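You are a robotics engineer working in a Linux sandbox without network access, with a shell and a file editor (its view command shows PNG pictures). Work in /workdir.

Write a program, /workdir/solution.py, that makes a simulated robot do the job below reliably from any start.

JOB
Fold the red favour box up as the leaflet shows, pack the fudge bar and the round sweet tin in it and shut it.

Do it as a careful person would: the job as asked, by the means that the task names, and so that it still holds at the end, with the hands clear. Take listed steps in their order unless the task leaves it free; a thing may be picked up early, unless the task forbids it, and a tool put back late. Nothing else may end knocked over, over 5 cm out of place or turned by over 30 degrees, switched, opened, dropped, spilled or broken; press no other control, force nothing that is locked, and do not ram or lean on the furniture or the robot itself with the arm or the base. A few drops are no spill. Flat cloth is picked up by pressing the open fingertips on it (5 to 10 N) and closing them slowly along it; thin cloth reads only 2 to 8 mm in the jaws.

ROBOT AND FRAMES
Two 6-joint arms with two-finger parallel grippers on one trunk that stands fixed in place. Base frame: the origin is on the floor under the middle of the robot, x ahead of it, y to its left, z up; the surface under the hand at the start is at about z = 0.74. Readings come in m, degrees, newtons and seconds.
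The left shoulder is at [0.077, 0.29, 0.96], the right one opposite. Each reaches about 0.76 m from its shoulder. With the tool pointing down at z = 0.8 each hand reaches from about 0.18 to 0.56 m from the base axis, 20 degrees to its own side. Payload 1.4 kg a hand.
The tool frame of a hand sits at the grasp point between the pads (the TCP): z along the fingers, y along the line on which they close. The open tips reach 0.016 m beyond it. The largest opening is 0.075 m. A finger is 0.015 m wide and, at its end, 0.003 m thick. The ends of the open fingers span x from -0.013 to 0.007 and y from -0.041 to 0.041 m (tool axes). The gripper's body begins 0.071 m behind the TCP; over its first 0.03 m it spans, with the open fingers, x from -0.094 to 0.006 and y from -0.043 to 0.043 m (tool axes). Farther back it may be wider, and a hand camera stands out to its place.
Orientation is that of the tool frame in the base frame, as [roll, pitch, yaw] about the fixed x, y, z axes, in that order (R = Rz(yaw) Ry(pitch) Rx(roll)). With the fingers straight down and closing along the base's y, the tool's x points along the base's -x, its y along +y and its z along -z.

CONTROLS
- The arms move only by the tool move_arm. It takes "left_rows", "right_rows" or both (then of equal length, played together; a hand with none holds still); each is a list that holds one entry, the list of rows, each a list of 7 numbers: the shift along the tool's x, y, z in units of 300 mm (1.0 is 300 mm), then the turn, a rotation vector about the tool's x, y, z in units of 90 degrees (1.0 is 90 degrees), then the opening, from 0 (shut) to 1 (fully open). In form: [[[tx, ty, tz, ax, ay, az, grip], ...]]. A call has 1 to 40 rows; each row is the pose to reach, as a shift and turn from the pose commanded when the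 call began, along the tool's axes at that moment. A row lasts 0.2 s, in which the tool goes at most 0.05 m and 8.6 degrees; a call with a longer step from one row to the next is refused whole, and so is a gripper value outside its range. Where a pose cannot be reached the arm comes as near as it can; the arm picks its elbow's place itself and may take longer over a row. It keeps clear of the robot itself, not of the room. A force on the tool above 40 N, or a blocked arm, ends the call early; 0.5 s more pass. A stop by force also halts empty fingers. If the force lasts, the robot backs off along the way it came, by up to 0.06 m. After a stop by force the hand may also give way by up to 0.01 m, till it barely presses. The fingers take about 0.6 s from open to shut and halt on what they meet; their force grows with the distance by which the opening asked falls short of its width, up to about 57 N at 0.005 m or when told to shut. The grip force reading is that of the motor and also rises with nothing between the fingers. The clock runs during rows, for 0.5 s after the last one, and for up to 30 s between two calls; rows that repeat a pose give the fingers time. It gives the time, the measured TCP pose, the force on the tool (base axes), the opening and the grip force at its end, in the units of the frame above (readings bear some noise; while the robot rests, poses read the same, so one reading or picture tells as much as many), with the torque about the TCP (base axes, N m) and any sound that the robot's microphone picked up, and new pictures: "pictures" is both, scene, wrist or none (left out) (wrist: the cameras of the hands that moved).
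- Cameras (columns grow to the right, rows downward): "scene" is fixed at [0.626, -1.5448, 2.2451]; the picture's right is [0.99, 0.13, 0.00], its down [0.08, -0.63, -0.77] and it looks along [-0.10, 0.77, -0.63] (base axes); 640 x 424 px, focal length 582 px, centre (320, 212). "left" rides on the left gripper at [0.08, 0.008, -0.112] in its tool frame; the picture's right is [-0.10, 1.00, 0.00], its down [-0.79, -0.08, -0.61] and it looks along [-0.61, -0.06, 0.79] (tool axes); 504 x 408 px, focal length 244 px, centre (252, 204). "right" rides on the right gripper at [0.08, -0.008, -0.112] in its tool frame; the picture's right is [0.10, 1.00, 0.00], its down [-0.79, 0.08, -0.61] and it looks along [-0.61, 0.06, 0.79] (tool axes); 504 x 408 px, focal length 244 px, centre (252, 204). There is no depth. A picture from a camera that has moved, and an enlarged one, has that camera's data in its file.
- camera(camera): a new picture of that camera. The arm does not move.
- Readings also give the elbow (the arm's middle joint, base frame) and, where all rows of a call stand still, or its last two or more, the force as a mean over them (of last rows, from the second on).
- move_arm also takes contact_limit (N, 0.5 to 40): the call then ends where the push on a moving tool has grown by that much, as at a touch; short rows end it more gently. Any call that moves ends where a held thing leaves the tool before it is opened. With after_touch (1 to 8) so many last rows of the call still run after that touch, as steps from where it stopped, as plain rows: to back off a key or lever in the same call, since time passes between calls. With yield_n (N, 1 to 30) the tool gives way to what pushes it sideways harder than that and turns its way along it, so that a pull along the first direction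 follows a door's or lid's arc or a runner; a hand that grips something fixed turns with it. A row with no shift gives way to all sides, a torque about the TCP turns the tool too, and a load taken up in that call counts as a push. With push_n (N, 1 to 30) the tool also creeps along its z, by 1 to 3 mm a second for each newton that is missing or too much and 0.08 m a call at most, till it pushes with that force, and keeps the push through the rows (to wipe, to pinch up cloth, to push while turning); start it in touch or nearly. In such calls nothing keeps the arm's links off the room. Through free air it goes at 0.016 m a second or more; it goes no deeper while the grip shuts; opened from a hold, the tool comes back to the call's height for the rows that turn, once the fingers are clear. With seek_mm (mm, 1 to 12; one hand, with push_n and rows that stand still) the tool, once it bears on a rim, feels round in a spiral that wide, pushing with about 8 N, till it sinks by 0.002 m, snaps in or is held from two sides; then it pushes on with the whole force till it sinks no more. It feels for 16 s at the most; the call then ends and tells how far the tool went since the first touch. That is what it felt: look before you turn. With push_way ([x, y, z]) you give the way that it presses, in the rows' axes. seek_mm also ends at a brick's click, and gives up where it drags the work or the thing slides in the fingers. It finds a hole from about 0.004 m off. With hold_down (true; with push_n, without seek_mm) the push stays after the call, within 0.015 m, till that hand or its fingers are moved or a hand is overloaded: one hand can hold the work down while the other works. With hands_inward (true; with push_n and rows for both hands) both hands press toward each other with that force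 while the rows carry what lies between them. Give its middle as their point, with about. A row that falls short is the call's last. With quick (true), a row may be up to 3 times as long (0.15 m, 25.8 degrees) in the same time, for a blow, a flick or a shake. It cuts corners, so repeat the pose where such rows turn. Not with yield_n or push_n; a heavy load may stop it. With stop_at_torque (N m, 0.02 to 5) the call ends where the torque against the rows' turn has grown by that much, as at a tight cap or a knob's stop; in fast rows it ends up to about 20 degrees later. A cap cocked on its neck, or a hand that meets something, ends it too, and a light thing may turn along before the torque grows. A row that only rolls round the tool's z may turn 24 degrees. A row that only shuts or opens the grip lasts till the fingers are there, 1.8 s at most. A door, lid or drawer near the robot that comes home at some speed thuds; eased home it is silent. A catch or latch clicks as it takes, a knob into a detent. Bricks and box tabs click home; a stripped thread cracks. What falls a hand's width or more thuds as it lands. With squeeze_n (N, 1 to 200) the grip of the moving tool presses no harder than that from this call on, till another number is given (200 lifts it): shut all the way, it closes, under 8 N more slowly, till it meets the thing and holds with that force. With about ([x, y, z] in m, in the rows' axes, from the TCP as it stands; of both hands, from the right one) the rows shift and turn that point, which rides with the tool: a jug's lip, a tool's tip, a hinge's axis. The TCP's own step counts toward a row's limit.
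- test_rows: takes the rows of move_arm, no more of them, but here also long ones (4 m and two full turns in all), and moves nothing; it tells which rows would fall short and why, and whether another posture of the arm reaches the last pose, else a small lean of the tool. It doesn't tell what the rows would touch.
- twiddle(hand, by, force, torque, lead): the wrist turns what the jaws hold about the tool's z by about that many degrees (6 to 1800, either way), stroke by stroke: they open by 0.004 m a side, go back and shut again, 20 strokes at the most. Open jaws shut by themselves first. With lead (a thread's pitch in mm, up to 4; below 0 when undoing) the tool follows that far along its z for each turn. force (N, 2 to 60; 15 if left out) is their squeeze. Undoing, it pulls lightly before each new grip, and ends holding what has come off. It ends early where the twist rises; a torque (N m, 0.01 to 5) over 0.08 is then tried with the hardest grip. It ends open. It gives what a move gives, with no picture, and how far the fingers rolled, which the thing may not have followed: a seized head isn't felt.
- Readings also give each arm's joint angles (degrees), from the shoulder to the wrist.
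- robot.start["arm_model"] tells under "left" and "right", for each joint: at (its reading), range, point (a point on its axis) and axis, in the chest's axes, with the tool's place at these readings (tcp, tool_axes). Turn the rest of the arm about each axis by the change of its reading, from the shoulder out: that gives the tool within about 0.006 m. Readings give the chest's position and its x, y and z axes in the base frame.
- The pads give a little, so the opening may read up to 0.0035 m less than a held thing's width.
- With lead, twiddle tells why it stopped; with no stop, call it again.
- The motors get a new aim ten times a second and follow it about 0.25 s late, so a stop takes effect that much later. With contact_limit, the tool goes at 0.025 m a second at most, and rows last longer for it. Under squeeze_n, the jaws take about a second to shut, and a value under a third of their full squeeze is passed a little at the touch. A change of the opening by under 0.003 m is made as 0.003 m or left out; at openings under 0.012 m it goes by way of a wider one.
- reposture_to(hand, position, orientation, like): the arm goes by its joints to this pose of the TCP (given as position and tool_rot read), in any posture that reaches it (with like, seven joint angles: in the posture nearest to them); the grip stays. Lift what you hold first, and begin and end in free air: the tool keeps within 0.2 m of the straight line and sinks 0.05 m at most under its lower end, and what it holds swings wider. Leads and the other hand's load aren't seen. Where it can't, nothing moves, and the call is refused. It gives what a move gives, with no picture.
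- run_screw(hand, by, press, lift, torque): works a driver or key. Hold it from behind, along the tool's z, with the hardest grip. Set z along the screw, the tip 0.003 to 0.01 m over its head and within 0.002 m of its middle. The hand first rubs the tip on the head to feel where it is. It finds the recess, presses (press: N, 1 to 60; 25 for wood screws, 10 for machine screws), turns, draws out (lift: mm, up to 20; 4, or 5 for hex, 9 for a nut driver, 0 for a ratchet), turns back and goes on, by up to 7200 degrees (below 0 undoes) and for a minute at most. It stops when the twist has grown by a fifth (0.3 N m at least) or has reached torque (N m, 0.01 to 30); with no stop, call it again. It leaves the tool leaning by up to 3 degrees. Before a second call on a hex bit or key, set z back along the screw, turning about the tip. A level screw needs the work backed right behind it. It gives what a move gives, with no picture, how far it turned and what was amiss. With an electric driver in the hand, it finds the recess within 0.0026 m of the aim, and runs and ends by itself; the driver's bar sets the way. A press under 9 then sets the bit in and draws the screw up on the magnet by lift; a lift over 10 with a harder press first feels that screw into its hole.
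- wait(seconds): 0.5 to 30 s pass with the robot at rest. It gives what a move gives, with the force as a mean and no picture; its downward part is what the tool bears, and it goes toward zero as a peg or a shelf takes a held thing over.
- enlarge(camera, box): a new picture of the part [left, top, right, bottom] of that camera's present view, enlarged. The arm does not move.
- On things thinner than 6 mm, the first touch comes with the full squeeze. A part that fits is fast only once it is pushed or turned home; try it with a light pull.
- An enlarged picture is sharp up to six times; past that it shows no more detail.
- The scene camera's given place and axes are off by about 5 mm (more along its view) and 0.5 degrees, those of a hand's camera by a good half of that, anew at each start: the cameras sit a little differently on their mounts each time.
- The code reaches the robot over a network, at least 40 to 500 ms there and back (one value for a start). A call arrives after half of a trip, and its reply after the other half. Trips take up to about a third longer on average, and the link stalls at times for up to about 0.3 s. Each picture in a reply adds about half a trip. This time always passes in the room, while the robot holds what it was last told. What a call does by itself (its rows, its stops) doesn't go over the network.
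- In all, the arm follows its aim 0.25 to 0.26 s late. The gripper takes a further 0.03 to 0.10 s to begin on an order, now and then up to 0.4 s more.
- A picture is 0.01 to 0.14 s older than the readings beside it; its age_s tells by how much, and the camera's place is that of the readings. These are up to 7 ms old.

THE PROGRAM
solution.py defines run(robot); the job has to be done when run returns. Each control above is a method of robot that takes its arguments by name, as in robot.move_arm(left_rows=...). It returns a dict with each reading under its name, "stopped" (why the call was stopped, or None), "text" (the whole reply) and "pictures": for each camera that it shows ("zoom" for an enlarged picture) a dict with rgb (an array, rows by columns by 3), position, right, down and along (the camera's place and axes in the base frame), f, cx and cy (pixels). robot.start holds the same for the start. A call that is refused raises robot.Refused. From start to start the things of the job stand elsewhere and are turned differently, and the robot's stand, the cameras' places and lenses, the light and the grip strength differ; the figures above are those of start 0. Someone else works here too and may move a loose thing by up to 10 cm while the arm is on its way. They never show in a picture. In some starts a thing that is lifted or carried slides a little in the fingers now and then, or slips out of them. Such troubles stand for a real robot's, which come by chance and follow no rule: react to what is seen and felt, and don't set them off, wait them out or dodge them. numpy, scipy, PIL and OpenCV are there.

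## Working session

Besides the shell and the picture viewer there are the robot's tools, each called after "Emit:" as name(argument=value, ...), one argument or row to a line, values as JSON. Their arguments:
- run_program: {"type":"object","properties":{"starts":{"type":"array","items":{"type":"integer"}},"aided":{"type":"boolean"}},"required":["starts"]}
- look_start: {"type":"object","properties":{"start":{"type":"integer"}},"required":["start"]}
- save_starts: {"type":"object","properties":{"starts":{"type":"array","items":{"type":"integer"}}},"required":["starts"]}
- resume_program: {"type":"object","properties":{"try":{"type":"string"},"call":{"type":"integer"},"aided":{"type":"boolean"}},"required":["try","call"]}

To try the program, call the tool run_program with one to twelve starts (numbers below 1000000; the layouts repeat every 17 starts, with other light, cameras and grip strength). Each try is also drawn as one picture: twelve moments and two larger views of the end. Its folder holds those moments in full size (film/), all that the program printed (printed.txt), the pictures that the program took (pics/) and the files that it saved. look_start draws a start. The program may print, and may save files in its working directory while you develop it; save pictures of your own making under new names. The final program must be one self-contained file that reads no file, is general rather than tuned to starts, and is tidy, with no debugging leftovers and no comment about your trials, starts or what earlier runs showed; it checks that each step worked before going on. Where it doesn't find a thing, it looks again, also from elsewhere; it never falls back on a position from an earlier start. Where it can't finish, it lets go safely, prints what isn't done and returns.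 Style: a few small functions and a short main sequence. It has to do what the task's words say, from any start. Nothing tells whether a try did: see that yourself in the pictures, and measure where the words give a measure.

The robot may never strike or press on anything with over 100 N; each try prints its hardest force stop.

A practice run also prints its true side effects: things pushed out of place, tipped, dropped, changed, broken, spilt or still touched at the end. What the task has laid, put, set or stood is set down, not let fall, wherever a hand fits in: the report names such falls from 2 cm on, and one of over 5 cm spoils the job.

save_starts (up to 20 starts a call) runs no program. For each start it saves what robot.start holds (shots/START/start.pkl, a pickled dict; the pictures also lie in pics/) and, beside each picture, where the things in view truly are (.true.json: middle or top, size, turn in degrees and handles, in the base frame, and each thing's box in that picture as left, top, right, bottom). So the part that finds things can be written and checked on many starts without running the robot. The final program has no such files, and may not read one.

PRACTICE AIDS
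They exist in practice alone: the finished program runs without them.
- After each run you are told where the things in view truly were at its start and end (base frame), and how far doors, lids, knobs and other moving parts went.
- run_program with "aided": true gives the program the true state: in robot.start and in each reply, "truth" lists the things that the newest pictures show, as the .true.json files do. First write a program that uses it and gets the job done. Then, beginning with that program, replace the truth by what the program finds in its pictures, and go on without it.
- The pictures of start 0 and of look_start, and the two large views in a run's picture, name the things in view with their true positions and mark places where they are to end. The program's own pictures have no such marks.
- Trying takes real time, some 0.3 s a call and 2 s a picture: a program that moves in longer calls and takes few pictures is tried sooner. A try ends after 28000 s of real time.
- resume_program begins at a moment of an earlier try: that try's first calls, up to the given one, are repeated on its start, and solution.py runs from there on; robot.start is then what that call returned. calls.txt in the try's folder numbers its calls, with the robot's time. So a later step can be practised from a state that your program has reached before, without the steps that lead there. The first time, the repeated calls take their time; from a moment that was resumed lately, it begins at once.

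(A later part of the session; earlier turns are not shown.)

View /workdir/pics/z.png

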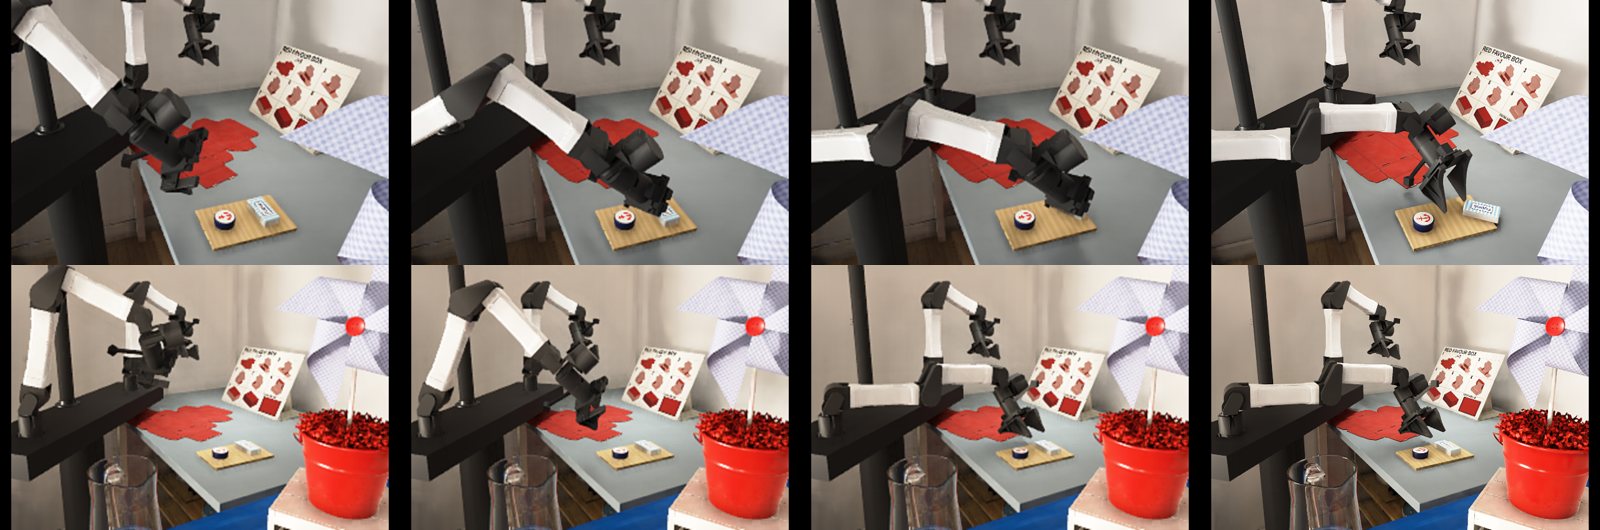

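```bash
cd /workdir/dev; cat > /tmp/e.py <<'E'
from ed import *
fn('h','''def drawn_back(grips, height):
    """These grips raised by this height, on a way halfway between straight up and back along the fingers."""
    way = Z - grips[..., :3, 2]
    return pose(height * way / way[..., 2:]) @ grips
''','lowering')
fn('h','''def grip_choices(arm, name):
    """Sets of grips on a thing: first those that also do in the box, then makeshift ones, off its middle or askew."""
    length, width, height = SIZES[name]
    grips = tips_at((0.005 - height) * Z, closing_along(Y)[closing_along(Y)[:, 2, 2] < -cos(52)])
    puts = places_in_box(arm.rig, name)[:, None] @ grips
    costs = sum(arm.strain(Step(pose(above * Z) @ puts, width + 0.014, holding=True))[1].sum(0) for above in (0.085, 0))
    costs = costs.reshape(-1, len(grips)).min(0)
    choices = [grips[costs < costs.min() + 10]]
    for off_middle, skew in ((0.25, 1), (0.5, 1), (0.5, 20), (0.2, 30), (0.65, 1)):
        ends = pose(np.outer((-off_middle, 0, off_middle), (length - width) * X) + 0.003 * Z)[:, None]
        choices.append(((ends @ spin(Z, (-skew, skew))).reshape(-1, 1, 4, 4) @ grips).reshape(-1, 4, 4))
    return choices


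def plan_grip(arm, name):
    """Steps to hover over a thing and to get round it, with the elbow well bent if possible; None if there are none."""
    picks = arm.rig.room.things[name] @ spin(Z, range(0, 180, 180 if name == "fudge bar" else 10))
    choices = [picks[:, None] @ grips for grips in grip_choices(arm, name)]
    for least_bend in (36, 29):
        for poses in choices:
            arm.makeshift, bent = poses is not choices[0], poses[arm.solve(poses, 1)[..., 2] > least_bend]
            with suppress(Failed):
                if len(bent):
                    return arm.plan(*(Step(drawn_back(bent, above), JAWS, holding=True) for above in (0.055, 0)), limit=110)
    return None
''','plan_grip')
sub('h','''shift[:2] -= max(0, 1 - 3 * sight[2]**2) * (sight @ shift) * sight[:2]''','''shift[:2] -= np.clip(1.5 - 4 * sight[2]**2, 0, 1) * (sight @ shift) * sight[:2]''')
sub('h','''        arm.move(Step(pose(height * Z) @ grip, JAWS))''','''        arm.move(Step(drawn_back(grip, height), JAWS))''')
sub('h','''    arm.move(Step(pose(0.04 * Z) @ grip))''','''    arm.move(Step(drawn_back(grip, 0.04)))''')
show('c','escape');show('c','lose_load')
E
./py /tmp/e.py; time ./py /tmp/q.py; for s in 082_start{52,53,55,58} ; do ./py fake.py $s tuck "$(cat /tmp/c.py)"; done
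```

```text
    def escape(self, joints, width):
        """Small steps that lead from these motor angles away from everything near."""
        way, turn = [joints], np.zeros(6)
        while len(way) < 16:
            turns = turn + RANDOM.normal(0, (0.3, 0.5, 0.7, 1.2, 1.2, 2), (80, 6))
            turns *= 0.008 / self.sweep_of(way[-1], turns)[:, None]
            options = np.r_[way[-1:], np.clip(way[-1] + turns, LOWEST, HIGHEST)]
            room = self.clearance(options, width)
            best = np.exp(-room / 0.006).sum(1).argmin()
            if best == 0 or room[0].min() > 0.03:
                break
            turn = options[best] - way[-1]
            way.append(options[best])
        return way
    def lose_load(self):
        name, self.load = self.load, None
        self.restart()
        self.rig.room.things[name] = pose((*self.tool[:2, 3], TABLE + SIZES[name][2]))
        raise Failed(f"the {name} is not in the hand")
18 -30/1 tilt 49 [20. 40. 87.  3. -8. 45.] [ 21.  64.  54.  11. -12. -10.] [ 22.  78.  38.  13. -11. -10.] [0. 0. 0.] [3. 0. 1.]
19 9/30 tilt 47 [ 17.  29. 114. -24. -34.  40.] [40. 65. 46. 29. 34. 48.] [38. 75. 39. 26. 33. 46.] [0. 0. 0.] [ 1.  0. 10.]
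70 23/20 tilt 47 [ 22.  31. 102.  -5. -21.  56.] [39. 59. 59. 12. 21. 28.] [38. 70. 50. 10. 20. 27.] [0. 0. 0.] [0. 0. 0.]
36 23/20 tilt 47 [ 38.  26. 114. -15.   2. -78.] [40. 59. 59. 14. 22. 30.] [38. 70. 50. 11. 21. 29.] [0. 0. 0.] [0. 0. 0.]
52 -23/1 tilt 49 [20. 40. 87.  3. -8. 46.] [ 21.  64.  54.  11. -12. -10.] [ 22.  78.  37.  13. -11.  -9.] [0. 0. 0.] [3. 0. 1.]
35 -23/20 tilt 49 [20. 40. 87.  3. -8. 46.] [25. 64. 54. 10.  4.  4.] [25. 79. 35. 13.  4.  4.] [0. 0. 0.] [4. 0. 1.]
2 9/30 tilt 51 [ 22.  24. 122. -32. -18.  37.] [42. 62. 53. 23. 38. 49.] [40. 72. 46. 19. 37. 47.] [0. 0. 0.] [ 0.  0. 27.]
53 23/20 tilt 47 [ 23.  29. 102.  -4. -21.  36.] [40. 59. 59. 14. 24. 32.] [39. 70. 50. 12. 23. 31.] [0. 0. 0.] [0. 0. 0.]
082_start52 0.717 tf:-23/20m c5 ts:0/0m c6 af:-23/20m c5 as:-0/0 c17 sf:-23/20m c5 ss:-0/0 c17
082_start53 0.648 tf:NONE ts:0/0 c21 af:-9/30m c39 as:0/0 c0 sf:NONE ss:0/0m c0
082_start55 0.594 tf:0/0 c0 ts:0/0m c1 af:0/0 c0 as:-0/0 c6 sf:-11/1m c0 ss:0/0m c1
082_start58 0.609 tf:0/0 c0 ts:0/0 c21 af:0/0 c0 as:-0/0 c0 sf:-11/1m c0 ss:0/0 c6
real	0m0.924s
user	0m0.870s
sys	0m0.052s
```

```bash
cd /workdir/dev; cat > /tmp/e.py <<'E'
from ed import *
sub('c','''        self.rig.room.things[name] = pose((*self.tool[:2, 3], TABLE + SIZES[name][2]))''','''        if norm((self.tool - self.rig.room.things[name])[:2, 3]) > 0.07:
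            self.rig.room.things[name] = pose((*self.tool[:2, 3], TABLE + SIZES[name][2]))''')
sub('e','''        if fit.surplus() < 15:''','''        unmoved = norm((fit.state - tracker.state)[:2]) < 0.006
        if fit.surplus(0.4 if unmoved else 0.5) < 15:''')
E
./py /tmp/e.py; ./py fake.py 082_start54 p2 "
import builtins
def follow2(a,rows,**o):
    p=builtins.print;builtins.print=lambda *a:0;follow(a,rows);builtins.print=p
Arm.follow=follow2
P=Arm.plan
def pl(a,*S,**k):
    S=P(a,*S,**k);print(sys._getframe(2).f_code.co_name,a.hand,[int(a.strain(s)[1].sum()) for s in S]);return S
Arm.plan=pl
rig.expect_box(pose((.375,.1,rig.box[2,3]),-76*Z));stand_by(R);sweep(L,'left lid wing',(-141,195),178,8);stand_by(L)
rig.expect_box(pose((.395,.19,rig.box[2,3]),-88*Z));sweep(R,'right lid wing',(141,195),178,8)
" 2>&1 | tail -8 | cut -c1-150; python3 go.py real 0 sur-end set="RETRY=1;ONCE=()"
```

```text
watch right [0]
sweep left [0, 0, 0, 0, 0, 0, 1, 1, 0, 0]
watch left [0]
sweep right [0, 0, 0, 0, 0, 0, 0, 0, 0, 0]
```

Emit:
run_program(
  starts=[63,64,65,66,67,68,69,70,71,86,87,72],
)

```text
start 63: the program ran to its end; ended at 1001 s after 528 calls; force stops 0; side effects: none; picture: runs/084_start63/film.png
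truly, at the start (base frame, m): red favour box middle [0.444, 0.228, 0.741], turned -76.0 degrees; fudge bar middle [0.495, -0.188, 0.758], turned 148.0 degrees; red favour box inside top [0.447, 0.229, 0.743], turned -76.0 degrees; round sweet tin middle [0.434, -0.274, 0.759], turned 144.0 degrees; shredded paper tuft middle [0.378, -0.616, 0.983], turned -60.0 degrees; red favour box front wall middle [0.348, 0.204, 0.741], turned to 0.0 degrees (shut 90.0, open 0.0); red favour box right front ear middle [0.381, 0.073, 0.741], turned to -0.0 degrees (shut 90.0, open 0.0); left small pail handle middle [0.397, -0.658, 0.929], turned to -0.0 degrees (shut 0.0, open 266.0); small tin pail middle [0.362, -0.678, 0.925], turned -60.0 degrees; red favour box right outer wall middle [0.477, 0.091, 0.741], turned to 0.0 degrees (shut 90.0, open 0.0); red favour box right wall top middle [0.486, 0.056, 0.741], turned to 0.0 degrees (shut 90.0, open 0.0); red favour box left front ear middle [0.316, 0.335, 0.741], turned to -0.0 degrees (shut 90.0, open 0.0); red favour box right inner wall middle [0.494, 0.022, 0.741], turned to 0.0 degrees (shut 90.0, open 0.0); red favour box back wall middle [0.54, 0.251, 0.741], turned to -0.0 degrees (shut 90.0, open 0.0); red favour box left outer wall middle [0.41, 0.365, 0.741], turned to 0.0 degrees (shut 90.0, open 0.0); red favour box right back ear middle [0.571, 0.12, 0.741], turned to 0.0 degrees (shut 90.0, open 0.0)
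truly, at the end (base frame, m): red favour box left wall top middle [0.324, 0.222, 0.806], turned to 92.5 degrees (shut 90.0, open 0.0); red favour box left outer wall middle [0.322, 0.224, 0.774], turned to 89.6 degrees (shut 90.0, open 0.0); red favour box left lid wing middle [0.329, 0.216, 0.78], turned to 89.1 degrees (shut 90.0, open 0.0); red favour box left inner wall middle [0.326, 0.219, 0.774], turned to 86.9 degrees (shut 90.0, open 0.0); red favour box lid middle [0.392, 0.142, 0.804], turned to 90.9 degrees (shut 90.0, open 0.0); sweets parts board middle [0.466, -0.229, 0.744], turned 144.0 degrees; red favour box back wall middle [0.442, 0.184, 0.774], turned to 91.2 degrees (shut 90.0, open 0.0); red favour box right wall top middle [0.46, 0.061, 0.807], turned to 86.2 degrees (shut 90.0, open 0.0); red favour box front wall middle [0.341, 0.098, 0.774], turned to 89.2 degrees (shut 90.0, open 0.0); red favour box right lid wing middle [0.454, 0.067, 0.78], turned to 89.1 degrees (shut 90.0, open 0.0); red favour box right outer wall middle [0.462, 0.058, 0.774], turned to 89.6 degrees (shut 90.0, open 0.0); red favour box right inner wall middle [0.457, 0.064, 0.775], turned to 93.2 degrees (shut 90.0, open 0.0)
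truly, parts that move: red favour box front wall turns from 90 (shut) to 0 (open) degrees: 0 at the start, 0 to 134.9 on the way, 89.2 at the end; red favour box right front ear turns from 90 (shut) to 0 (open) degrees: -0 at the start, -1 to 90 on the way, 89.6 at the end; left small pail handle turns from 0 (shut) to 266 (open) degrees: -0 at the start, -0 to -0 on the way, -0 at the end; red favour box right outer wall turns from 90 (shut) to 0 (open) degrees: 0 at the start, -0.1 to 90.4 on the way, 89.6 at the end; red favour box right wall top turns from 90 (shut) to 0 (open) degrees: 0 at the start, 0 to 98.1 on the way, 86.2 at the end; red favour box left front ear turns from 90 (shut) to 0 (open) degrees: -0 at the start, -1 to 89.9 on the way, 89.6 at the end; red favour box right inner wall turns from 90 (shut) to 0 (open) degrees: 0 at the start, 0 to 110 on the way, 93.2 at the end; red favour box back wall turns from 90 (shut) to 0 (open) degrees: -0 at the start, -0.1 to 123.2 on the way, 91.2 at the end

start 64: the program ran to its end; ended at 1066 s after 560 calls; force stops 0; side effects: none; picture: runs/084_start64/film.png
truly, at the start (base frame, m): red favour box middle [0.354, 0.257, 0.741], turned -62.0 degrees; fudge bar middle [0.577, -0.054, 0.758], turned -26.0 degrees; red favour box inside top [0.358, 0.259, 0.743], turned -62.0 degrees; round sweet tin middle [0.629, 0.037, 0.759], turned -30.0 degrees; red favour box front wall middle [0.267, 0.211, 0.741], turned to 0.0 degrees (shut 90.0, open 0.0); red favour box left front ear middle [0.204, 0.33, 0.741], turned to -0.0 degrees (shut 90.0, open 0.0); red favour box left outer wall middle [0.288, 0.381, 0.741], turned to 0.0 degrees (shut 90.0, open 0.0); red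 favour box left wall top middle [0.271, 0.413, 0.741], turned to 0.0 degrees (shut 90.0, open 0.0); red favour box left inner wall middle [0.254, 0.444, 0.741], turned to 0.0 degrees (shut 90.0, open 0.0); red favour box left back ear middle [0.377, 0.422, 0.741], turned to 0.0 degrees (shut 90.0, open 0.0); red favour box back wall middle [0.442, 0.304, 0.741], turned to -0.0 degrees (shut 90.0, open 0.0); red favour box right front ear middle [0.332, 0.092, 0.741], turned to -0.0 degrees (shut 90.0, open 0.0); red favour box right outer wall middle [0.421, 0.133, 0.741], turned to 0.0 degrees (shut 90.0, open 0.0); red favour box right wall top middle [0.438, 0.101, 0.741], turned to 0.0 degrees (shut 90.0, open 0.0); water jug middle [0.53, -0.629, 0.865], turned 135.0 degrees; red favour box right back ear middle [0.504, 0.185, 0.741], turned to 0.0 degrees (shut 90.0, open 0.0)
truly, at the end (base frame, m): red favour box left wall top middle [0.311, 0.213, 0.806], turned to 92.8 degrees (shut 90.0, open 0.0); red favour box left outer wall middle [0.309, 0.216, 0.774], turned to 89.6 degrees (shut 90.0, open 0.0); red favour box left lid wing middle [0.316, 0.207, 0.78], turned to 89.1 degrees (shut 90.0, open 0.0); red favour box left inner wall middle [0.313, 0.21, 0.774], turned to 86.6 degrees (shut 90.0, open 0.0); red favour box lid middle [0.379, 0.134, 0.804], turned to 90.9 degrees (shut 90.0, open 0.0); red favour box back wall middle [0.429, 0.176, 0.774], turned to 91.2 degrees (shut 90.0, open 0.0); red favour box right wall top middle [0.448, 0.053, 0.807], turned to 86.6 degrees (shut 90.0, open 0.0); red favour box front wall middle [0.328, 0.09, 0.774], turned to 89.2 degrees (shut 90.0, open 0.0); red favour box right lid wing middle [0.442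, 0.059, 0.78], turned to 89.1 degrees (shut 90.0, open 0.0); red favour box tuck flap middle [0.331, 0.092, 0.773], turned to 88.8 degrees (shut 90.0, open 0.0); red favour box right outer wall middle [0.45, 0.051, 0.774], turned to 89.6 degrees (shut 90.0, open 0.0); red favour box right inner wall middle [0.445, 0.056, 0.775], turned to 92.7 degrees (shut 90.0, open 0.0); sweets parts board middle [0.607, -0.04, 0.744], turned -33.0 degrees
truly, parts that move: red favour box front wall turns from 90 (shut) to 0 (open) degrees: 0 at the start, 0 to 136.5 on the way, 89.2 at the end; red favour box left front ear turns from 90 (shut) to 0 (open) degrees: -0 at the start, -2.7 to 89.8 on the way, 89.6 at the end; red favour box left outer wall turns from 90 (shut) to 0 (open) degrees: 0 at the start, 0 to 90.3 on the way, 89.6 at the end; red favour box left wall top turns from 90 (shut) to 0 (open) degrees: 0 at the start, 0 to 94.9 on the way, 92.8 at the end; red favour box left inner wall turns from 90 (shut) to 0 (open) degrees: 0 at the start, 0 to 112.7 on the way, 86.6 at the end; red favour box left back ear turns from 90 (shut) to 0 (open) degrees: 0 at the start, 0 to 89.9 on the way, 89.6 at the end; red favour box back wall turns from 90 (shut) to 0 (open) degrees: -0 at the start, -0.1 to 122 on the way, 91.2 at the end; red favour box right front ear turns from 90 (shut) to 0 (open) degrees: -0 at the start, -2.7 to 90.1 on the way, 89.6 at the end

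start 65: the program ran to its end; ended at 1073 s after 497 calls; force stops 0; side effects: none; picture: runs/084_start65/film.png
truly, at the start (base frame, m): red favour box middle [0.358, 0.185, 0.741], turned -72.0 degrees; fudge bar middle [0.646, -0.065, 0.758], turned -151.0 degrees; red favour box inside top [0.362, 0.187, 0.743], turned -72.0 degrees; round sweet tin middle [0.691, -0.16, 0.759], turned -155.0 degrees; red favour box front wall middle [0.264, 0.155, 0.741], turned to 0.0 degrees (shut 90.0, open 0.0); red favour box back wall middle [0.452, 0.216, 0.741], turned to -0.0 degrees (shut 90.0, open 0.0); red favour box right outer wall middle [0.402, 0.051, 0.741], turned to 0.0 degrees (shut 90.0, open 0.0); red favour box right front ear middle [0.307, 0.027, 0.741], turned to -0.0 degrees (shut 90.0, open 0.0); red favour box right back ear middle [0.493, 0.088, 0.741], turned to 0.0 degrees (shut 90.0, open 0.0); red favour box right wall top middle [0.413, 0.017, 0.741], turned to 0.0 degrees (shut 90.0, open 0.0); red favour box left outer wall middle [0.314, 0.32, 0.741], turned to 0.0 degrees (shut 90.0, open 0.0); red favour box left front ear middle [0.223, 0.283, 0.741], turned to -0.0 degrees (shut 90.0, open 0.0); red favour box left back ear middle [0.409, 0.344, 0.741], turned to 0.0 degrees (shut 90.0, open 0.0); red favour box right inner wall middle [0.424, -0.016, 0.741], turned to 0.0 degrees (shut 90.0, open 0.0); red favour box left wall top middle [0.303, 0.354, 0.741], turned to 0.0 degrees (shut 90.0, open 0.0); red favour box lid middle [0.545, 0.246, 0.741], turned to 0.0 degrees (shut 90.0, open 0.0)
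truly, at the end (base frame, m): red favour box left wall top middle [0.315, 0.213, 0.806], turned to 93.3 degrees (shut 90.0, open 0.0); red favour box left outer wall middle [0.313, 0.216, 0.774], turned to 89.6 degrees (shut 90.0, open 0.0); red favour box left lid wing middle [0.32, 0.207, 0.78], turned to 89.1 degrees (shut 90.0, open 0.0); red favour box left inner wall middle [0.318, 0.21, 0.774], turned to 86.1 degrees (shut 90.0, open 0.0); red favour box lid middle [0.383, 0.133, 0.804], turned to 90.9 degrees (shut 90.0, open 0.0); red favour box back wall middle [0.434, 0.175, 0.774], turned to 91.2 degrees (shut 90.0, open 0.0); red favour box right wall top middle [0.451, 0.053, 0.806], turned to 92.4 degrees (shut 90.0, open 0.0); red favour box front wall middle [0.332, 0.09, 0.774], turned to 89.2 degrees (shut 90.0, open 0.0); red favour box tuck flap middle [0.335, 0.091, 0.773], turned to 88.8 degrees (shut 90.0, open 0.0); red favour box right lid wing middle [0.446, 0.058, 0.78], turned to 89.1 degrees (shut 90.0, open 0.0); red favour box right outer wall middle [0.454, 0.05, 0.774], turned to 89.6 degrees (shut 90.0, open 0.0); red favour box right inner wall middle [0.449, 0.056, 0.774], turned to 87.0 degrees (shut 90.0, open 0.0)
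truly, parts that move: red favour box front wall turns from 90 (shut) to 0 (open) degrees: 0 at the start, 0 to 135.3 on the way, 89.2 at the end; red favour box back wall turns from 90 (shut) to 0 (open) degrees: -0 at the start, -0.1 to 122.3 on the way, 91.2 at the end; red favour box right outer wall turns from 90 (shut) to 0 (open) degrees: 0 at the start, -0.1 to 90.4 on the way, 89.6 at the end; red favour box right front ear turns from 90 (shut) to 0 (open) degrees: -0 at the start, -1.4 to 90.1 on the way, 89.6 at the end; red favour box right back ear turns from 90 (shut) to 0 (open) degrees: 0 at the start, 0 to 90.1 on the way, 89.6 at the end; red favour box right wall top turns from 90 (shut) to 0 (open) degrees: 0 at the start, -0.1 to 98.3 on the way, 92.4 at the end; red favour box left outer wall turns from 90 (shut) to 0 (open) degrees: 0 at the start, 0 to 90.2 on the way, 89.6 at the end; red favour box left front ear turns from 90 (shut) to 0 (open) degrees: -0 at the start, -1.4 to 89.8 on the way, 89.6 at the end

start 66: the program ran to its end; ended at 822 s after 481 calls; force stops 1, the hardest at 46 N; side effects: favour front is still touched; picture: runs/084_start66/film.png
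truly, at the start (base frame, m): red favour box middle [0.346, 0.249, 0.741], turned -38.0 degrees; fudge bar middle [0.623, -0.015, 0.758], turned -164.0 degrees; red favour box inside top [0.348, 0.252, 0.743], turned -38.0 degrees; round sweet tin middle [0.645, -0.118, 0.759], turned -168.0 degrees; red favour box front wall middle [0.286, 0.171, 0.741], turned to 0.0 degrees (shut 90.0, open 0.0); water jug middle [0.531, -0.629, 0.865], turned 135.0 degrees; red favour box right front ear middle [0.393, 0.089, 0.741], turned to -0.0 degrees (shut 90.0, open 0.0); red favour box right outer wall middle [0.457, 0.163, 0.741], turned to 0.0 degrees (shut 90.0, open 0.0); red favour box back wall middle [0.407, 0.327, 0.741], turned to -0.0 degrees (shut 90.0, open 0.0); red favour box left front ear middle [0.18, 0.254, 0.741], turned to -0.0 degrees (shut 90.0, open 0.0); red favour box left outer wall middle [0.235, 0.335, 0.741], turned to 0.0 degrees (shut 90.0, open 0.0); red favour box right wall top middle [0.486, 0.141, 0.741], turned to 0.0 degrees (shut 90.0, open 0.0); red favour box right back ear middle [0.513, 0.244, 0.741], turned to 0.0 degrees (shut 90.0, open 0.0); red favour box left wall top middle [0.206, 0.357, 0.741], turned to 0.0 degrees (shut 90.0, open 0.0); red favour box right inner wall middle [0.514, 0.119, 0.741], turned to 0.0 degrees (shut 90.0, open 0.0); red favour box left back ear middle [0.299, 0.409, 0.741], turned to 0.0 degrees (shut 90.0, open 0.0)
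truly, at the end (base frame, m): red favour box middle [0.339, 0.183, 0.742], turned -92.0 degrees; fudge bar middle [0.623, -0.015, 0.758], turned -164.0 degrees; red favour box inside top [0.343, 0.183, 0.743], turned -92.0 degrees; round sweet tin middle [0.645, -0.118, 0.759], turned -168.0 degrees; red favour box right inner wall middle [0.334, 0.026, 0.789], turned to 71.6 degrees (shut 90.0, open 0.0); red favour box right wall top middle [0.333, 0.01, 0.76], turned to 38.8 degrees (shut 90.0, open 0.0); red favour box left front ear middle [0.296, 0.301, 0.779], turned to 67.1 degrees (shut 90.0, open 0.0); red favour box front wall middle [0.265, 0.186, 0.773], turned to 75.0 degrees (shut 90.0, open 0.0); red favour box right outer wall middle [0.334, 0.043, 0.749], turned to 14.0 degrees (shut 90.0, open 0.0); red favour box right back ear middle [0.394, 0.074, 0.784], turned to 85.6 degrees (shut 90.0, open 0.0); red favour box right front ear middle [0.29, 0.078, 0.779], turned to 86.2 degrees (shut 90.0, open 0.0); red favour box left outer wall middle [0.344, 0.324, 0.742], turned to 0.7 degrees (shut 90.0, open 0.0); red favour box left wall top middle [0.346, 0.36, 0.742], turned to 0.9 degrees (shut 90.0, open 0.0); red favour box left back ear middle [0.405, 0.299, 0.782], turned to 62.5 degrees (shut 90.0, open 0.0); red favour box right lid wing middle [0.455, 0.082, 0.864], turned to 89.5 degrees (shut 90.0, open 0.0); red favour box left inner wall middle [0.347, 0.395, 0.744], turned to 0.7 degrees (shut 90.0, open 0.0)
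truly, parts that move: red favour box front wall turns from 90 (shut) to 0 (open) degrees: 0 at the start, 0 to 136.8 on the way, 75 at the end; red favour box right front ear turns from 90 (shut) to 0 (open) degrees: -0 at the start, -3.1 to 91.2 on the way, 86.2 at the end; red favour box right outer wall turns from 90 (shut) to 0 (open) degrees: 0 at the start, -0.1 to 90.3 on the way, 14 at the end; red favour box back wall turns from 90 (shut) to 0 (open) degrees: -0 at the start, -0.1 to 122.6 on the way, 56.6 at the end; red favour box left front ear turns from 90 (shut) to 0 (open) degrees: -0 at the start, -3.1 to 87.6 on the way, 67.1 at the end; red favour box left outer wall turns from 90 (shut) to 0 (open) degrees: 0 at the start, -1.4 to 5.1 on the way, 0.7 at the end; red favour box right wall top turns from 90 (shut) to 0 (open) degrees: 0 at the start, 0 to 69.7 on the way, 38.8 at the end; red favour box right back ear turns from 90 (shut) to 0 (open) degrees: 0 at the start, 0 to 91.7 on the way, 85.6 at the end

start 67: the program ran to its end; ended at 1134 s after 527 calls; force stops 0; side effects: none; picture: runs/084_start67/film.png
truly, at the start (base frame, m): red favour box middle [0.415, 0.213, 0.741], turned -58.0 degrees; fudge bar middle [0.499, -0.256, 0.758], turned -5.0 degrees; red favour box inside top [0.419, 0.215, 0.743], turned -58.0 degrees; round sweet tin middle [0.515, -0.152, 0.759], turned -9.0 degrees; red favour box front wall middle [0.331, 0.161, 0.741], turned to 0.0 degrees (shut 90.0, open 0.0); shredded paper tuft middle [0.378, -0.616, 0.983], turned -60.0 degrees; shredded paper tuft middle [0.299, -0.661, 0.983], turned -60.0 degrees; red favour box right front ear middle [0.403, 0.047, 0.741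], turned to -0.0 degrees (shut 90.0, open 0.0); red favour box left front ear middle [0.261, 0.277, 0.741], turned to -0.0 degrees (shut 90.0, open 0.0); red favour box right outer wall middle [0.489, 0.093, 0.741], turned to 0.0 degrees (shut 90.0, open 0.0); left small pail handle middle [0.397, -0.658, 0.929], turned to -0.0 degrees (shut 0.0, open 266.0); red favour box left outer wall middle [0.341, 0.333, 0.741], turned to 0.0 degrees (shut 90.0, open 0.0); small tin pail middle [0.362, -0.678, 0.925], turned -60.0 degrees; red favour box back wall middle [0.5, 0.265, 0.741], turned to -0.0 degrees (shut 90.0, open 0.0); red favour box right wall top middle [0.508, 0.062, 0.741], turned to 0.0 degrees (shut 90.0, open 0.0); red favour box left wall top middle [0.323, 0.364, 0.741], turned to 0.0 degrees (shut 90.0, open 0.0)
truly, at the end (base frame, m): red favour box left wall top middle [0.324, 0.211, 0.806], turned to 92.9 degrees (shut 90.0, open 0.0); red favour box left outer wall middle [0.322, 0.213, 0.774], turned to 89.6 degrees (shut 90.0, open 0.0); red favour box left lid wing middle [0.329, 0.205, 0.78], turned to 89.1 degrees (shut 90.0, open 0.0); red favour box left inner wall middle [0.327, 0.208, 0.774], turned to 86.5 degrees (shut 90.0, open 0.0); red favour box lid middle [0.394, 0.132, 0.804], turned to 90.9 degrees (shut 90.0, open 0.0); red favour box back wall middle [0.443, 0.175, 0.774], turned to 91.2 degrees (shut 90.0, open 0.0); sweets parts board middle [0.506, -0.207, 0.744], turned -9.0 degrees; red favour box right wall top middle [0.463, 0.053, 0.806], turned to 91.9 degrees (shut 90.0, open 0.0); red favour box front wall middle [0.343, 0.088, 0.774], turned to 89.2 degrees (shut 90.0, open 0.0); red favour box tuck flap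 middle [0.346, 0.09, 0.773], turned to 88.8 degrees (shut 90.0, open 0.0); red favour box right lid wing middle [0.458, 0.058, 0.78], turned to 89.1 degrees (shut 90.0, open 0.0); red favour box right outer wall middle [0.465, 0.05, 0.774], turned to 89.6 degrees (shut 90.0, open 0.0); red favour box right inner wall middle [0.46, 0.055, 0.774], turned to 87.5 degrees (shut 90.0, open 0.0)
truly, parts that move: red favour box front wall turns from 90 (shut) to 0 (open) degrees: 0 at the start, 0 to 135.2 on the way, 89.2 at the end; red favour box right front ear turns from 90 (shut) to 0 (open) degrees: -0 at the start, -1.3 to 90.1 on the way, 89.6 at the end; red favour box left front ear turns from 90 (shut) to 0 (open) degrees: -0 at the start, -1.3 to 89.6 on the way, 89.6 at the end; red favour box right outer wall turns from 90 (shut) to 0 (open) degrees: 0 at the start, -0.1 to 90.4 on the way, 89.6 at the end; left small pail handle turns from 0 (shut) to 266 (open) degrees: -0 at the start, -0 to -0 on the way, -0 at the end; red favour box left outer wall turns from 90 (shut) to 0 (open) degrees: 0 at the start, 0 to 90 on the way, 89.6 at the end; red favour box back wall turns from 90 (shut) to 0 (open) degrees: -0 at the start, -0.1 to 122.9 on the way, 91.2 at the end; red favour box right wall top turns from 90 (shut) to 0 (open) degrees: 0 at the start, -0.1 to 98.4 on the way, 91.9 at the end

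start 68: the program ran to its end; ended at 934 s after 560 calls; force stops 0; side effects: none; picture: runs/084_start68/film.png
truly, at the start (base frame, m): red favour box middle [0.265, 0.124, 0.741], turned -60.0 degrees; fudge bar middle [0.551, -0.088, 0.758], turned -94.0 degrees; red favour box inside top [0.269, 0.126, 0.743], turned -60.0 degrees; round sweet tin middle [0.655, -0.102, 0.759], turned -98.0 degrees; water jug middle [0.46, -0.7, 0.865], turned 135.0 degrees; red favour box back wall middle [0.351, 0.174, 0.741], turned to -0.0 degrees (shut 90.0, open 0.0); red favour box front wall middle [0.18, 0.074, 0.741], turned to 0.0 degrees (shut 90.0, open 0.0); red favour box right outer wall middle [0.336, 0.002, 0.741], turned to 0.0 degrees (shut 90.0, open 0.0); red favour box right back ear middle [0.418, 0.057, 0.741], turned to 0.0 degrees (shut 90.0, open 0.0); red favour box left outer wall middle [0.194, 0.246, 0.741], turned to 0.0 degrees (shut 90.0, open 0.0); red favour box left back ear middle [0.282, 0.29, 0.741], turned to 0.0 degrees (shut 90.0, open 0.0); red favour box lid middle [0.435, 0.223, 0.741], turned to 0.0 degrees (shut 90.0, open 0.0); red favour box right wall top middle [0.354, -0.029, 0.741], turned to 0.0 degrees (shut 90.0, open 0.0); red favour box right front ear middle [0.249, -0.042, 0.741], turned to -0.0 degrees (shut 90.0, open 0.0); red favour box left wall top middle [0.176, 0.277, 0.741], turned to 0.0 degrees (shut 90.0, open 0.0); red favour box right lid wing middle [0.497, 0.119, 0.741], turned to 0.0 degrees (shut 90.0, open 0.0)
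truly, at the end (base frame, m): red favour box left wall top middle [0.311, 0.211, 0.806], turned to 92.8 degrees (shut 90.0, open 0.0); red favour box left outer wall middle [0.308, 0.213, 0.774], turned to 89.6 degrees (shut 90.0, open 0.0); red favour box left lid wing middle [0.315, 0.204, 0.78], turned to 89.1 degrees (shut 90.0, open 0.0); red favour box left inner wall middle [0.313, 0.208, 0.774], turned to 86.6 degrees (shut 90.0, open 0.0); red favour box lid middle [0.378, 0.13, 0.804], turned to 90.9 degrees (shut 90.0, open 0.0); red favour box back wall middle [0.429, 0.172, 0.774], turned to 91.2 degrees (shut 90.0, open 0.0); red favour box right wall top middle [0.446, 0.05, 0.806], turned to 92.3 degrees (shut 90.0, open 0.0); red favour box front wall middle [0.327, 0.087, 0.774], turned to 89.2 degrees (shut 90.0, open 0.0); red favour box tuck flap middle [0.329, 0.089, 0.773], turned to 88.8 degrees (shut 90.0, open 0.0); red favour box right lid wing middle [0.441, 0.055, 0.78], turned to 89.1 degrees (shut 90.0, open 0.0); red favour box right outer wall middle [0.448, 0.047, 0.774], turned to 89.6 degrees (shut 90.0, open 0.0); red favour box right inner wall middle [0.444, 0.052, 0.774], turned to 87.0 degrees (shut 90.0, open 0.0); leaflet middle [0.627, 0.461, 0.873], turned -48.0 degrees; sweets parts board middle [0.6, -0.094, 0.744], turned -98.0 degrees
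truly, parts that move: red favour box back wall turns from 90 (shut) to 0 (open) degrees: -0 at the start, -0.1 to 121.5 on the way, 91.2 at the end; red favour box front wall turns from 90 (shut) to 0 (open) degrees: 0 at the start, 0 to 136.4 on the way, 89.2 at the end; red favour box right outer wall turns from 90 (shut) to 0 (open) degrees: 0 at the start, 0 to 90.4 on the way, 89.6 at the end; red favour box right back ear turns from 90 (shut) to 0 (open) degrees: 0 at the start, 0 to 90.1 on the way, 89.6 at the end; red favour box left outer wall turns from 90 (shut) to 0 (open) degrees: 0 at the start, -0.1 to 90.4 on the way, 89.6 at the end; red favour box left back ear turns from 90 (shut) to 0 (open) degrees: 0 at the start, 0 to 90 on the way, 89.6 at the end; red favour box lid turns from 90 (shut) to 0 (open) degrees: 0 at the start, -1.5 to 90.9 on the way, 90.9 at the end; red favour box right wall top turns from 90 (shut) to 0 (open) degrees: 0 at the start, 0 to 94.1 on the way, 92.3 at the end

start 69: the program ran to its end; ended at 1023 s after 574 calls; force stops 0; side effects: none; picture: runs/084_start69/film.png
truly, at the start (base frame, m): red favour box middle [0.318, 0.222, 0.741], turned -29.0 degrees; fudge bar middle [0.715, -0.003, 0.758], turned 43.0 degrees; red favour box inside top [0.32, 0.226, 0.743], turned -29.0 degrees; round sweet tin middle [0.649, 0.078, 0.759], turned 39.0 degrees; red favour box back wall middle [0.367, 0.309, 0.741], turned to -0.0 degrees (shut 90.0, open 0.0); red favour box left back ear middle [0.249, 0.374, 0.741], turned to 0.0 degrees (shut 90.0, open 0.0); red favour box lid middle [0.415, 0.394, 0.741], turned to -0.0 degrees (shut 90.0, open 0.0); red favour box left lid wing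 middle [0.309, 0.454, 0.741], turned to 0.0 degrees (shut 90.0, open 0.0); red favour box left outer wall middle [0.195, 0.292, 0.741], turned to 0.0 degrees (shut 90.0, open 0.0); red favour box left wall top middle [0.164, 0.309, 0.741], turned to 0.0 degrees (shut 90.0, open 0.0); red favour box right back ear middle [0.484, 0.242, 0.741], turned to 0.0 degrees (shut 90.0, open 0.0); red favour box right lid wing middle [0.521, 0.335, 0.741], turned to 0.0 degrees (shut 90.0, open 0.0); red favour box tuck flap middle [0.46, 0.475, 0.741], turned to -0.0 degrees (shut 90.0, open 0.0); red favour box left inner wall middle [0.133, 0.326, 0.741], turned to 0.0 degrees (shut 90.0, open 0.0); red favour box front wall middle [0.27, 0.136, 0.741], turned to 0.0 degrees (shut 90.0, open 0.0); red favour box right outer wall middle [0.441, 0.153, 0.741], turned to 0.0 degrees (shut 90.0, open 0.0)
truly, at the end (base frame, m): red favour box left wall top middle [0.305, 0.206, 0.806], turned to 92.9 degrees (shut 90.0, open 0.0); red favour box left lid wing middle [0.31, 0.2, 0.78], turned to 89.1 degrees (shut 90.0, open 0.0); red favour box left outer wall middle [0.303, 0.209, 0.774], turned to 89.6 degrees (shut 90.0, open 0.0); red favour box left inner wall middle [0.308, 0.204, 0.774], turned to 86.4 degrees (shut 90.0, open 0.0); red favour box lid middle [0.374, 0.127, 0.804], turned to 90.9 degrees (shut 90.0, open 0.0); red favour box back wall middle [0.424, 0.17, 0.774], turned to 91.2 degrees (shut 90.0, open 0.0); red favour box right wall top middle [0.443, 0.047, 0.806], turned to 91.9 degrees (shut 90.0, open 0.0); red favour box front wall middle [0.323, 0.083, 0.774], turned to 89.2 degrees (shut 90.0, open 0.0); red favour box right lid wing middle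 [0.437, 0.053, 0.78], turned to 89.1 degrees (shut 90.0, open 0.0); red favour box right outer wall middle [0.445, 0.045, 0.774], turned to 89.6 degrees (shut 90.0, open 0.0); red favour box tuck flap middle [0.326, 0.085, 0.773], turned to 88.8 degrees (shut 90.0, open 0.0); red favour box right inner wall middle [0.44, 0.05, 0.774], turned to 87.4 degrees (shut 90.0, open 0.0)
truly, parts that move: red favour box back wall turns from 90 (shut) to 0 (open) degrees: -0 at the start, -0.1 to 123.3 on the way, 91.2 at the end; red favour box left back ear turns from 90 (shut) to 0 (open) degrees: 0 at the start, 0 to 90 on the way, 89.6 at the end; red favour box lid turns from 90 (shut) to 0 (open) degrees: -0 at the start, -1.4 to 90.9 on the way, 90.9 at the end; red favour box left lid wing turns from 90 (shut) to 0 (open) degrees: 0 at the start, -1.4 to 89.1 on the way, 89.1 at the end; red favour box left outer wall turns from 90 (shut) to 0 (open) degrees: 0 at the start, -0.6 to 90.4 on the way, 89.6 at the end; red favour box left wall top turns from 90 (shut) to 0 (open) degrees: 0 at the start, 0 to 98.2 on the way, 92.9 at the end; red favour box right back ear turns from 90 (shut) to 0 (open) degrees: 0 at the start, 0 to 90 on the way, 89.6 at the end; red favour box right lid wing turns from 90 (shut) to 0 (open) degrees: 0 at the start, -0.9 to 89.1 on the way, 89.1 at the end

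start 70: the program ran to its end; ended at 1042 s after 574 calls; force stops 0; side effects: none; picture: runs/084_start70/film.png
truly, at the start (base frame, m): red favour box middle [0.269, 0.249, 0.741], turned -28.0 degrees; fudge bar middle [0.633, 0.028, 0.758], turned 137.0 degrees; red favour box inside top [0.271, 0.252, 0.743], turned -28.0 degrees; round sweet tin middle [0.556, -0.043, 0.759], turned 133.0 degrees; red favour box back wall middle [0.316, 0.336, 0.741], turned to -0.0 degrees (shut 90.0, open 0.0); red favour box front wall middle [0.222, 0.162, 0.741], turned to 0.0 degrees (shut 90.0, open 0.0); red favour box right outer wall middle [0.393, 0.181, 0.741], turned to 0.0 degrees (shut 90.0, open 0.0); red favour box right back ear middle [0.434, 0.27, 0.741], turned to 0.0 degrees (shut 90.0, open 0.0); red favour box left outer wall middle [0.145, 0.316, 0.741], turned to 0.0 degrees (shut 90.0, open 0.0); red favour box left back ear middle [0.197, 0.399, 0.741], turned to 0.0 degrees (shut 90.0, open 0.0); red favour box lid middle [0.362, 0.421, 0.741], turned to 0.0 degrees (shut 90.0, open 0.0); red favour box right wall top middle [0.424, 0.164, 0.741], turned to 0.0 degrees (shut 90.0, open 0.0); red favour box right front ear middle [0.341, 0.098, 0.741], turned to -0.0 degrees (shut 90.0, open 0.0); red favour box left wall top middle [0.113, 0.333, 0.741], turned to 0.0 degrees (shut 90.0, open 0.0); red favour box left front ear middle [0.104, 0.227, 0.741], turned to -0.0 degrees (shut 90.0, open 0.0); water jug middle [0.531, -0.629, 0.865], turned 135.0 degrees
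truly, at the end (base frame, m): red favour box left wall top middle [0.298, 0.212, 0.806], turned to 92.9 degrees (shut 90.0, open 0.0); red favour box left lid wing middle [0.303, 0.206, 0.78], turned to 89.4 degrees (shut 90.0, open 0.0); red favour box left outer wall middle [0.296, 0.215, 0.774], turned to 89.6 degrees (shut 90.0, open 0.0); red favour box left inner wall middle [0.301, 0.209, 0.774], turned to 86.5 degrees (shut 90.0, open 0.0); red favour box lid middle [0.368, 0.133, 0.804], turned to 90.9 degrees (shut 90.0, open 0.0); red favour box back wall middle [0.417, 0.177, 0.774], turned to 91.2 degrees (shut 90.0, open 0.0); red favour box right wall top middle [0.437, 0.054, 0.806], turned to 91.9 degrees (shut 90.0, open 0.0); red favour box right lid wing middle [0.432, 0.06, 0.78], turned to 89.1 degrees (shut 90.0, open 0.0); red favour box right outer wall middle [0.439, 0.052, 0.774], turned to 89.6 degrees (shut 90.0, open 0.0); red favour box front wall middle [0.317, 0.089, 0.774], turned to 89.2 degrees (shut 90.0, open 0.0); red favour box right inner wall middle [0.435, 0.057, 0.774], turned to 87.5 degrees (shut 90.0, open 0.0); red favour box tuck flap middle [0.32, 0.091, 0.773], turned to 88.8 degrees (shut 90.0, open 0.0); sweets parts board middle [0.597, -0.006, 0.744], turned 133.0 degrees; leaflet middle [0.612, 0.619, 0.873], turned -42.0 degrees
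truly, parts that move: red favour box back wall turns from 90 (shut) to 0 (open) degrees: -0 at the start, -0.1 to 121.4 on the way, 91.2 at the end; red favour box front wall turns from 90 (shut) to 0 (open) degrees: 0 at the start, 0 to 136.8 on the way, 89.2 at the end; red favour box right outer wall turns from 90 (shut) to 0 (open) degrees: 0 at the start, -0.1 to 90.4 on the way, 89.6 at the end; red favour box right back ear turns from 90 (shut) to 0 (open) degrees: 0 at the start, 0 to 169.5 on the way, 89.6 at the end; red favour box left outer wall turns from 90 (shut) to 0 (open) degrees: 0 at the start, -0.6 to 90.3 on the way, 89.6 at the end; red favour box left back ear turns from 90 (shut) to 0 (open) degrees: 0 at the start, 0 to 89.9 on the way, 89.6 at the end; red favour box lid turns from 90 (shut) to 0 (open) degrees: 0 at the start, -1.5 to 90.9 on the way, 90.9 at the end; red favour box right wall top turns from 90 (shut) to 0 (open) degrees: 0 at the start, -0.1 to 94.1 on the way, 91.9 at the end

start 71: the program ran to its end; ended at 1065 s after 636 calls; force stops 0; side effects: favour front is still touched; picture: runs/084_start71/film.png
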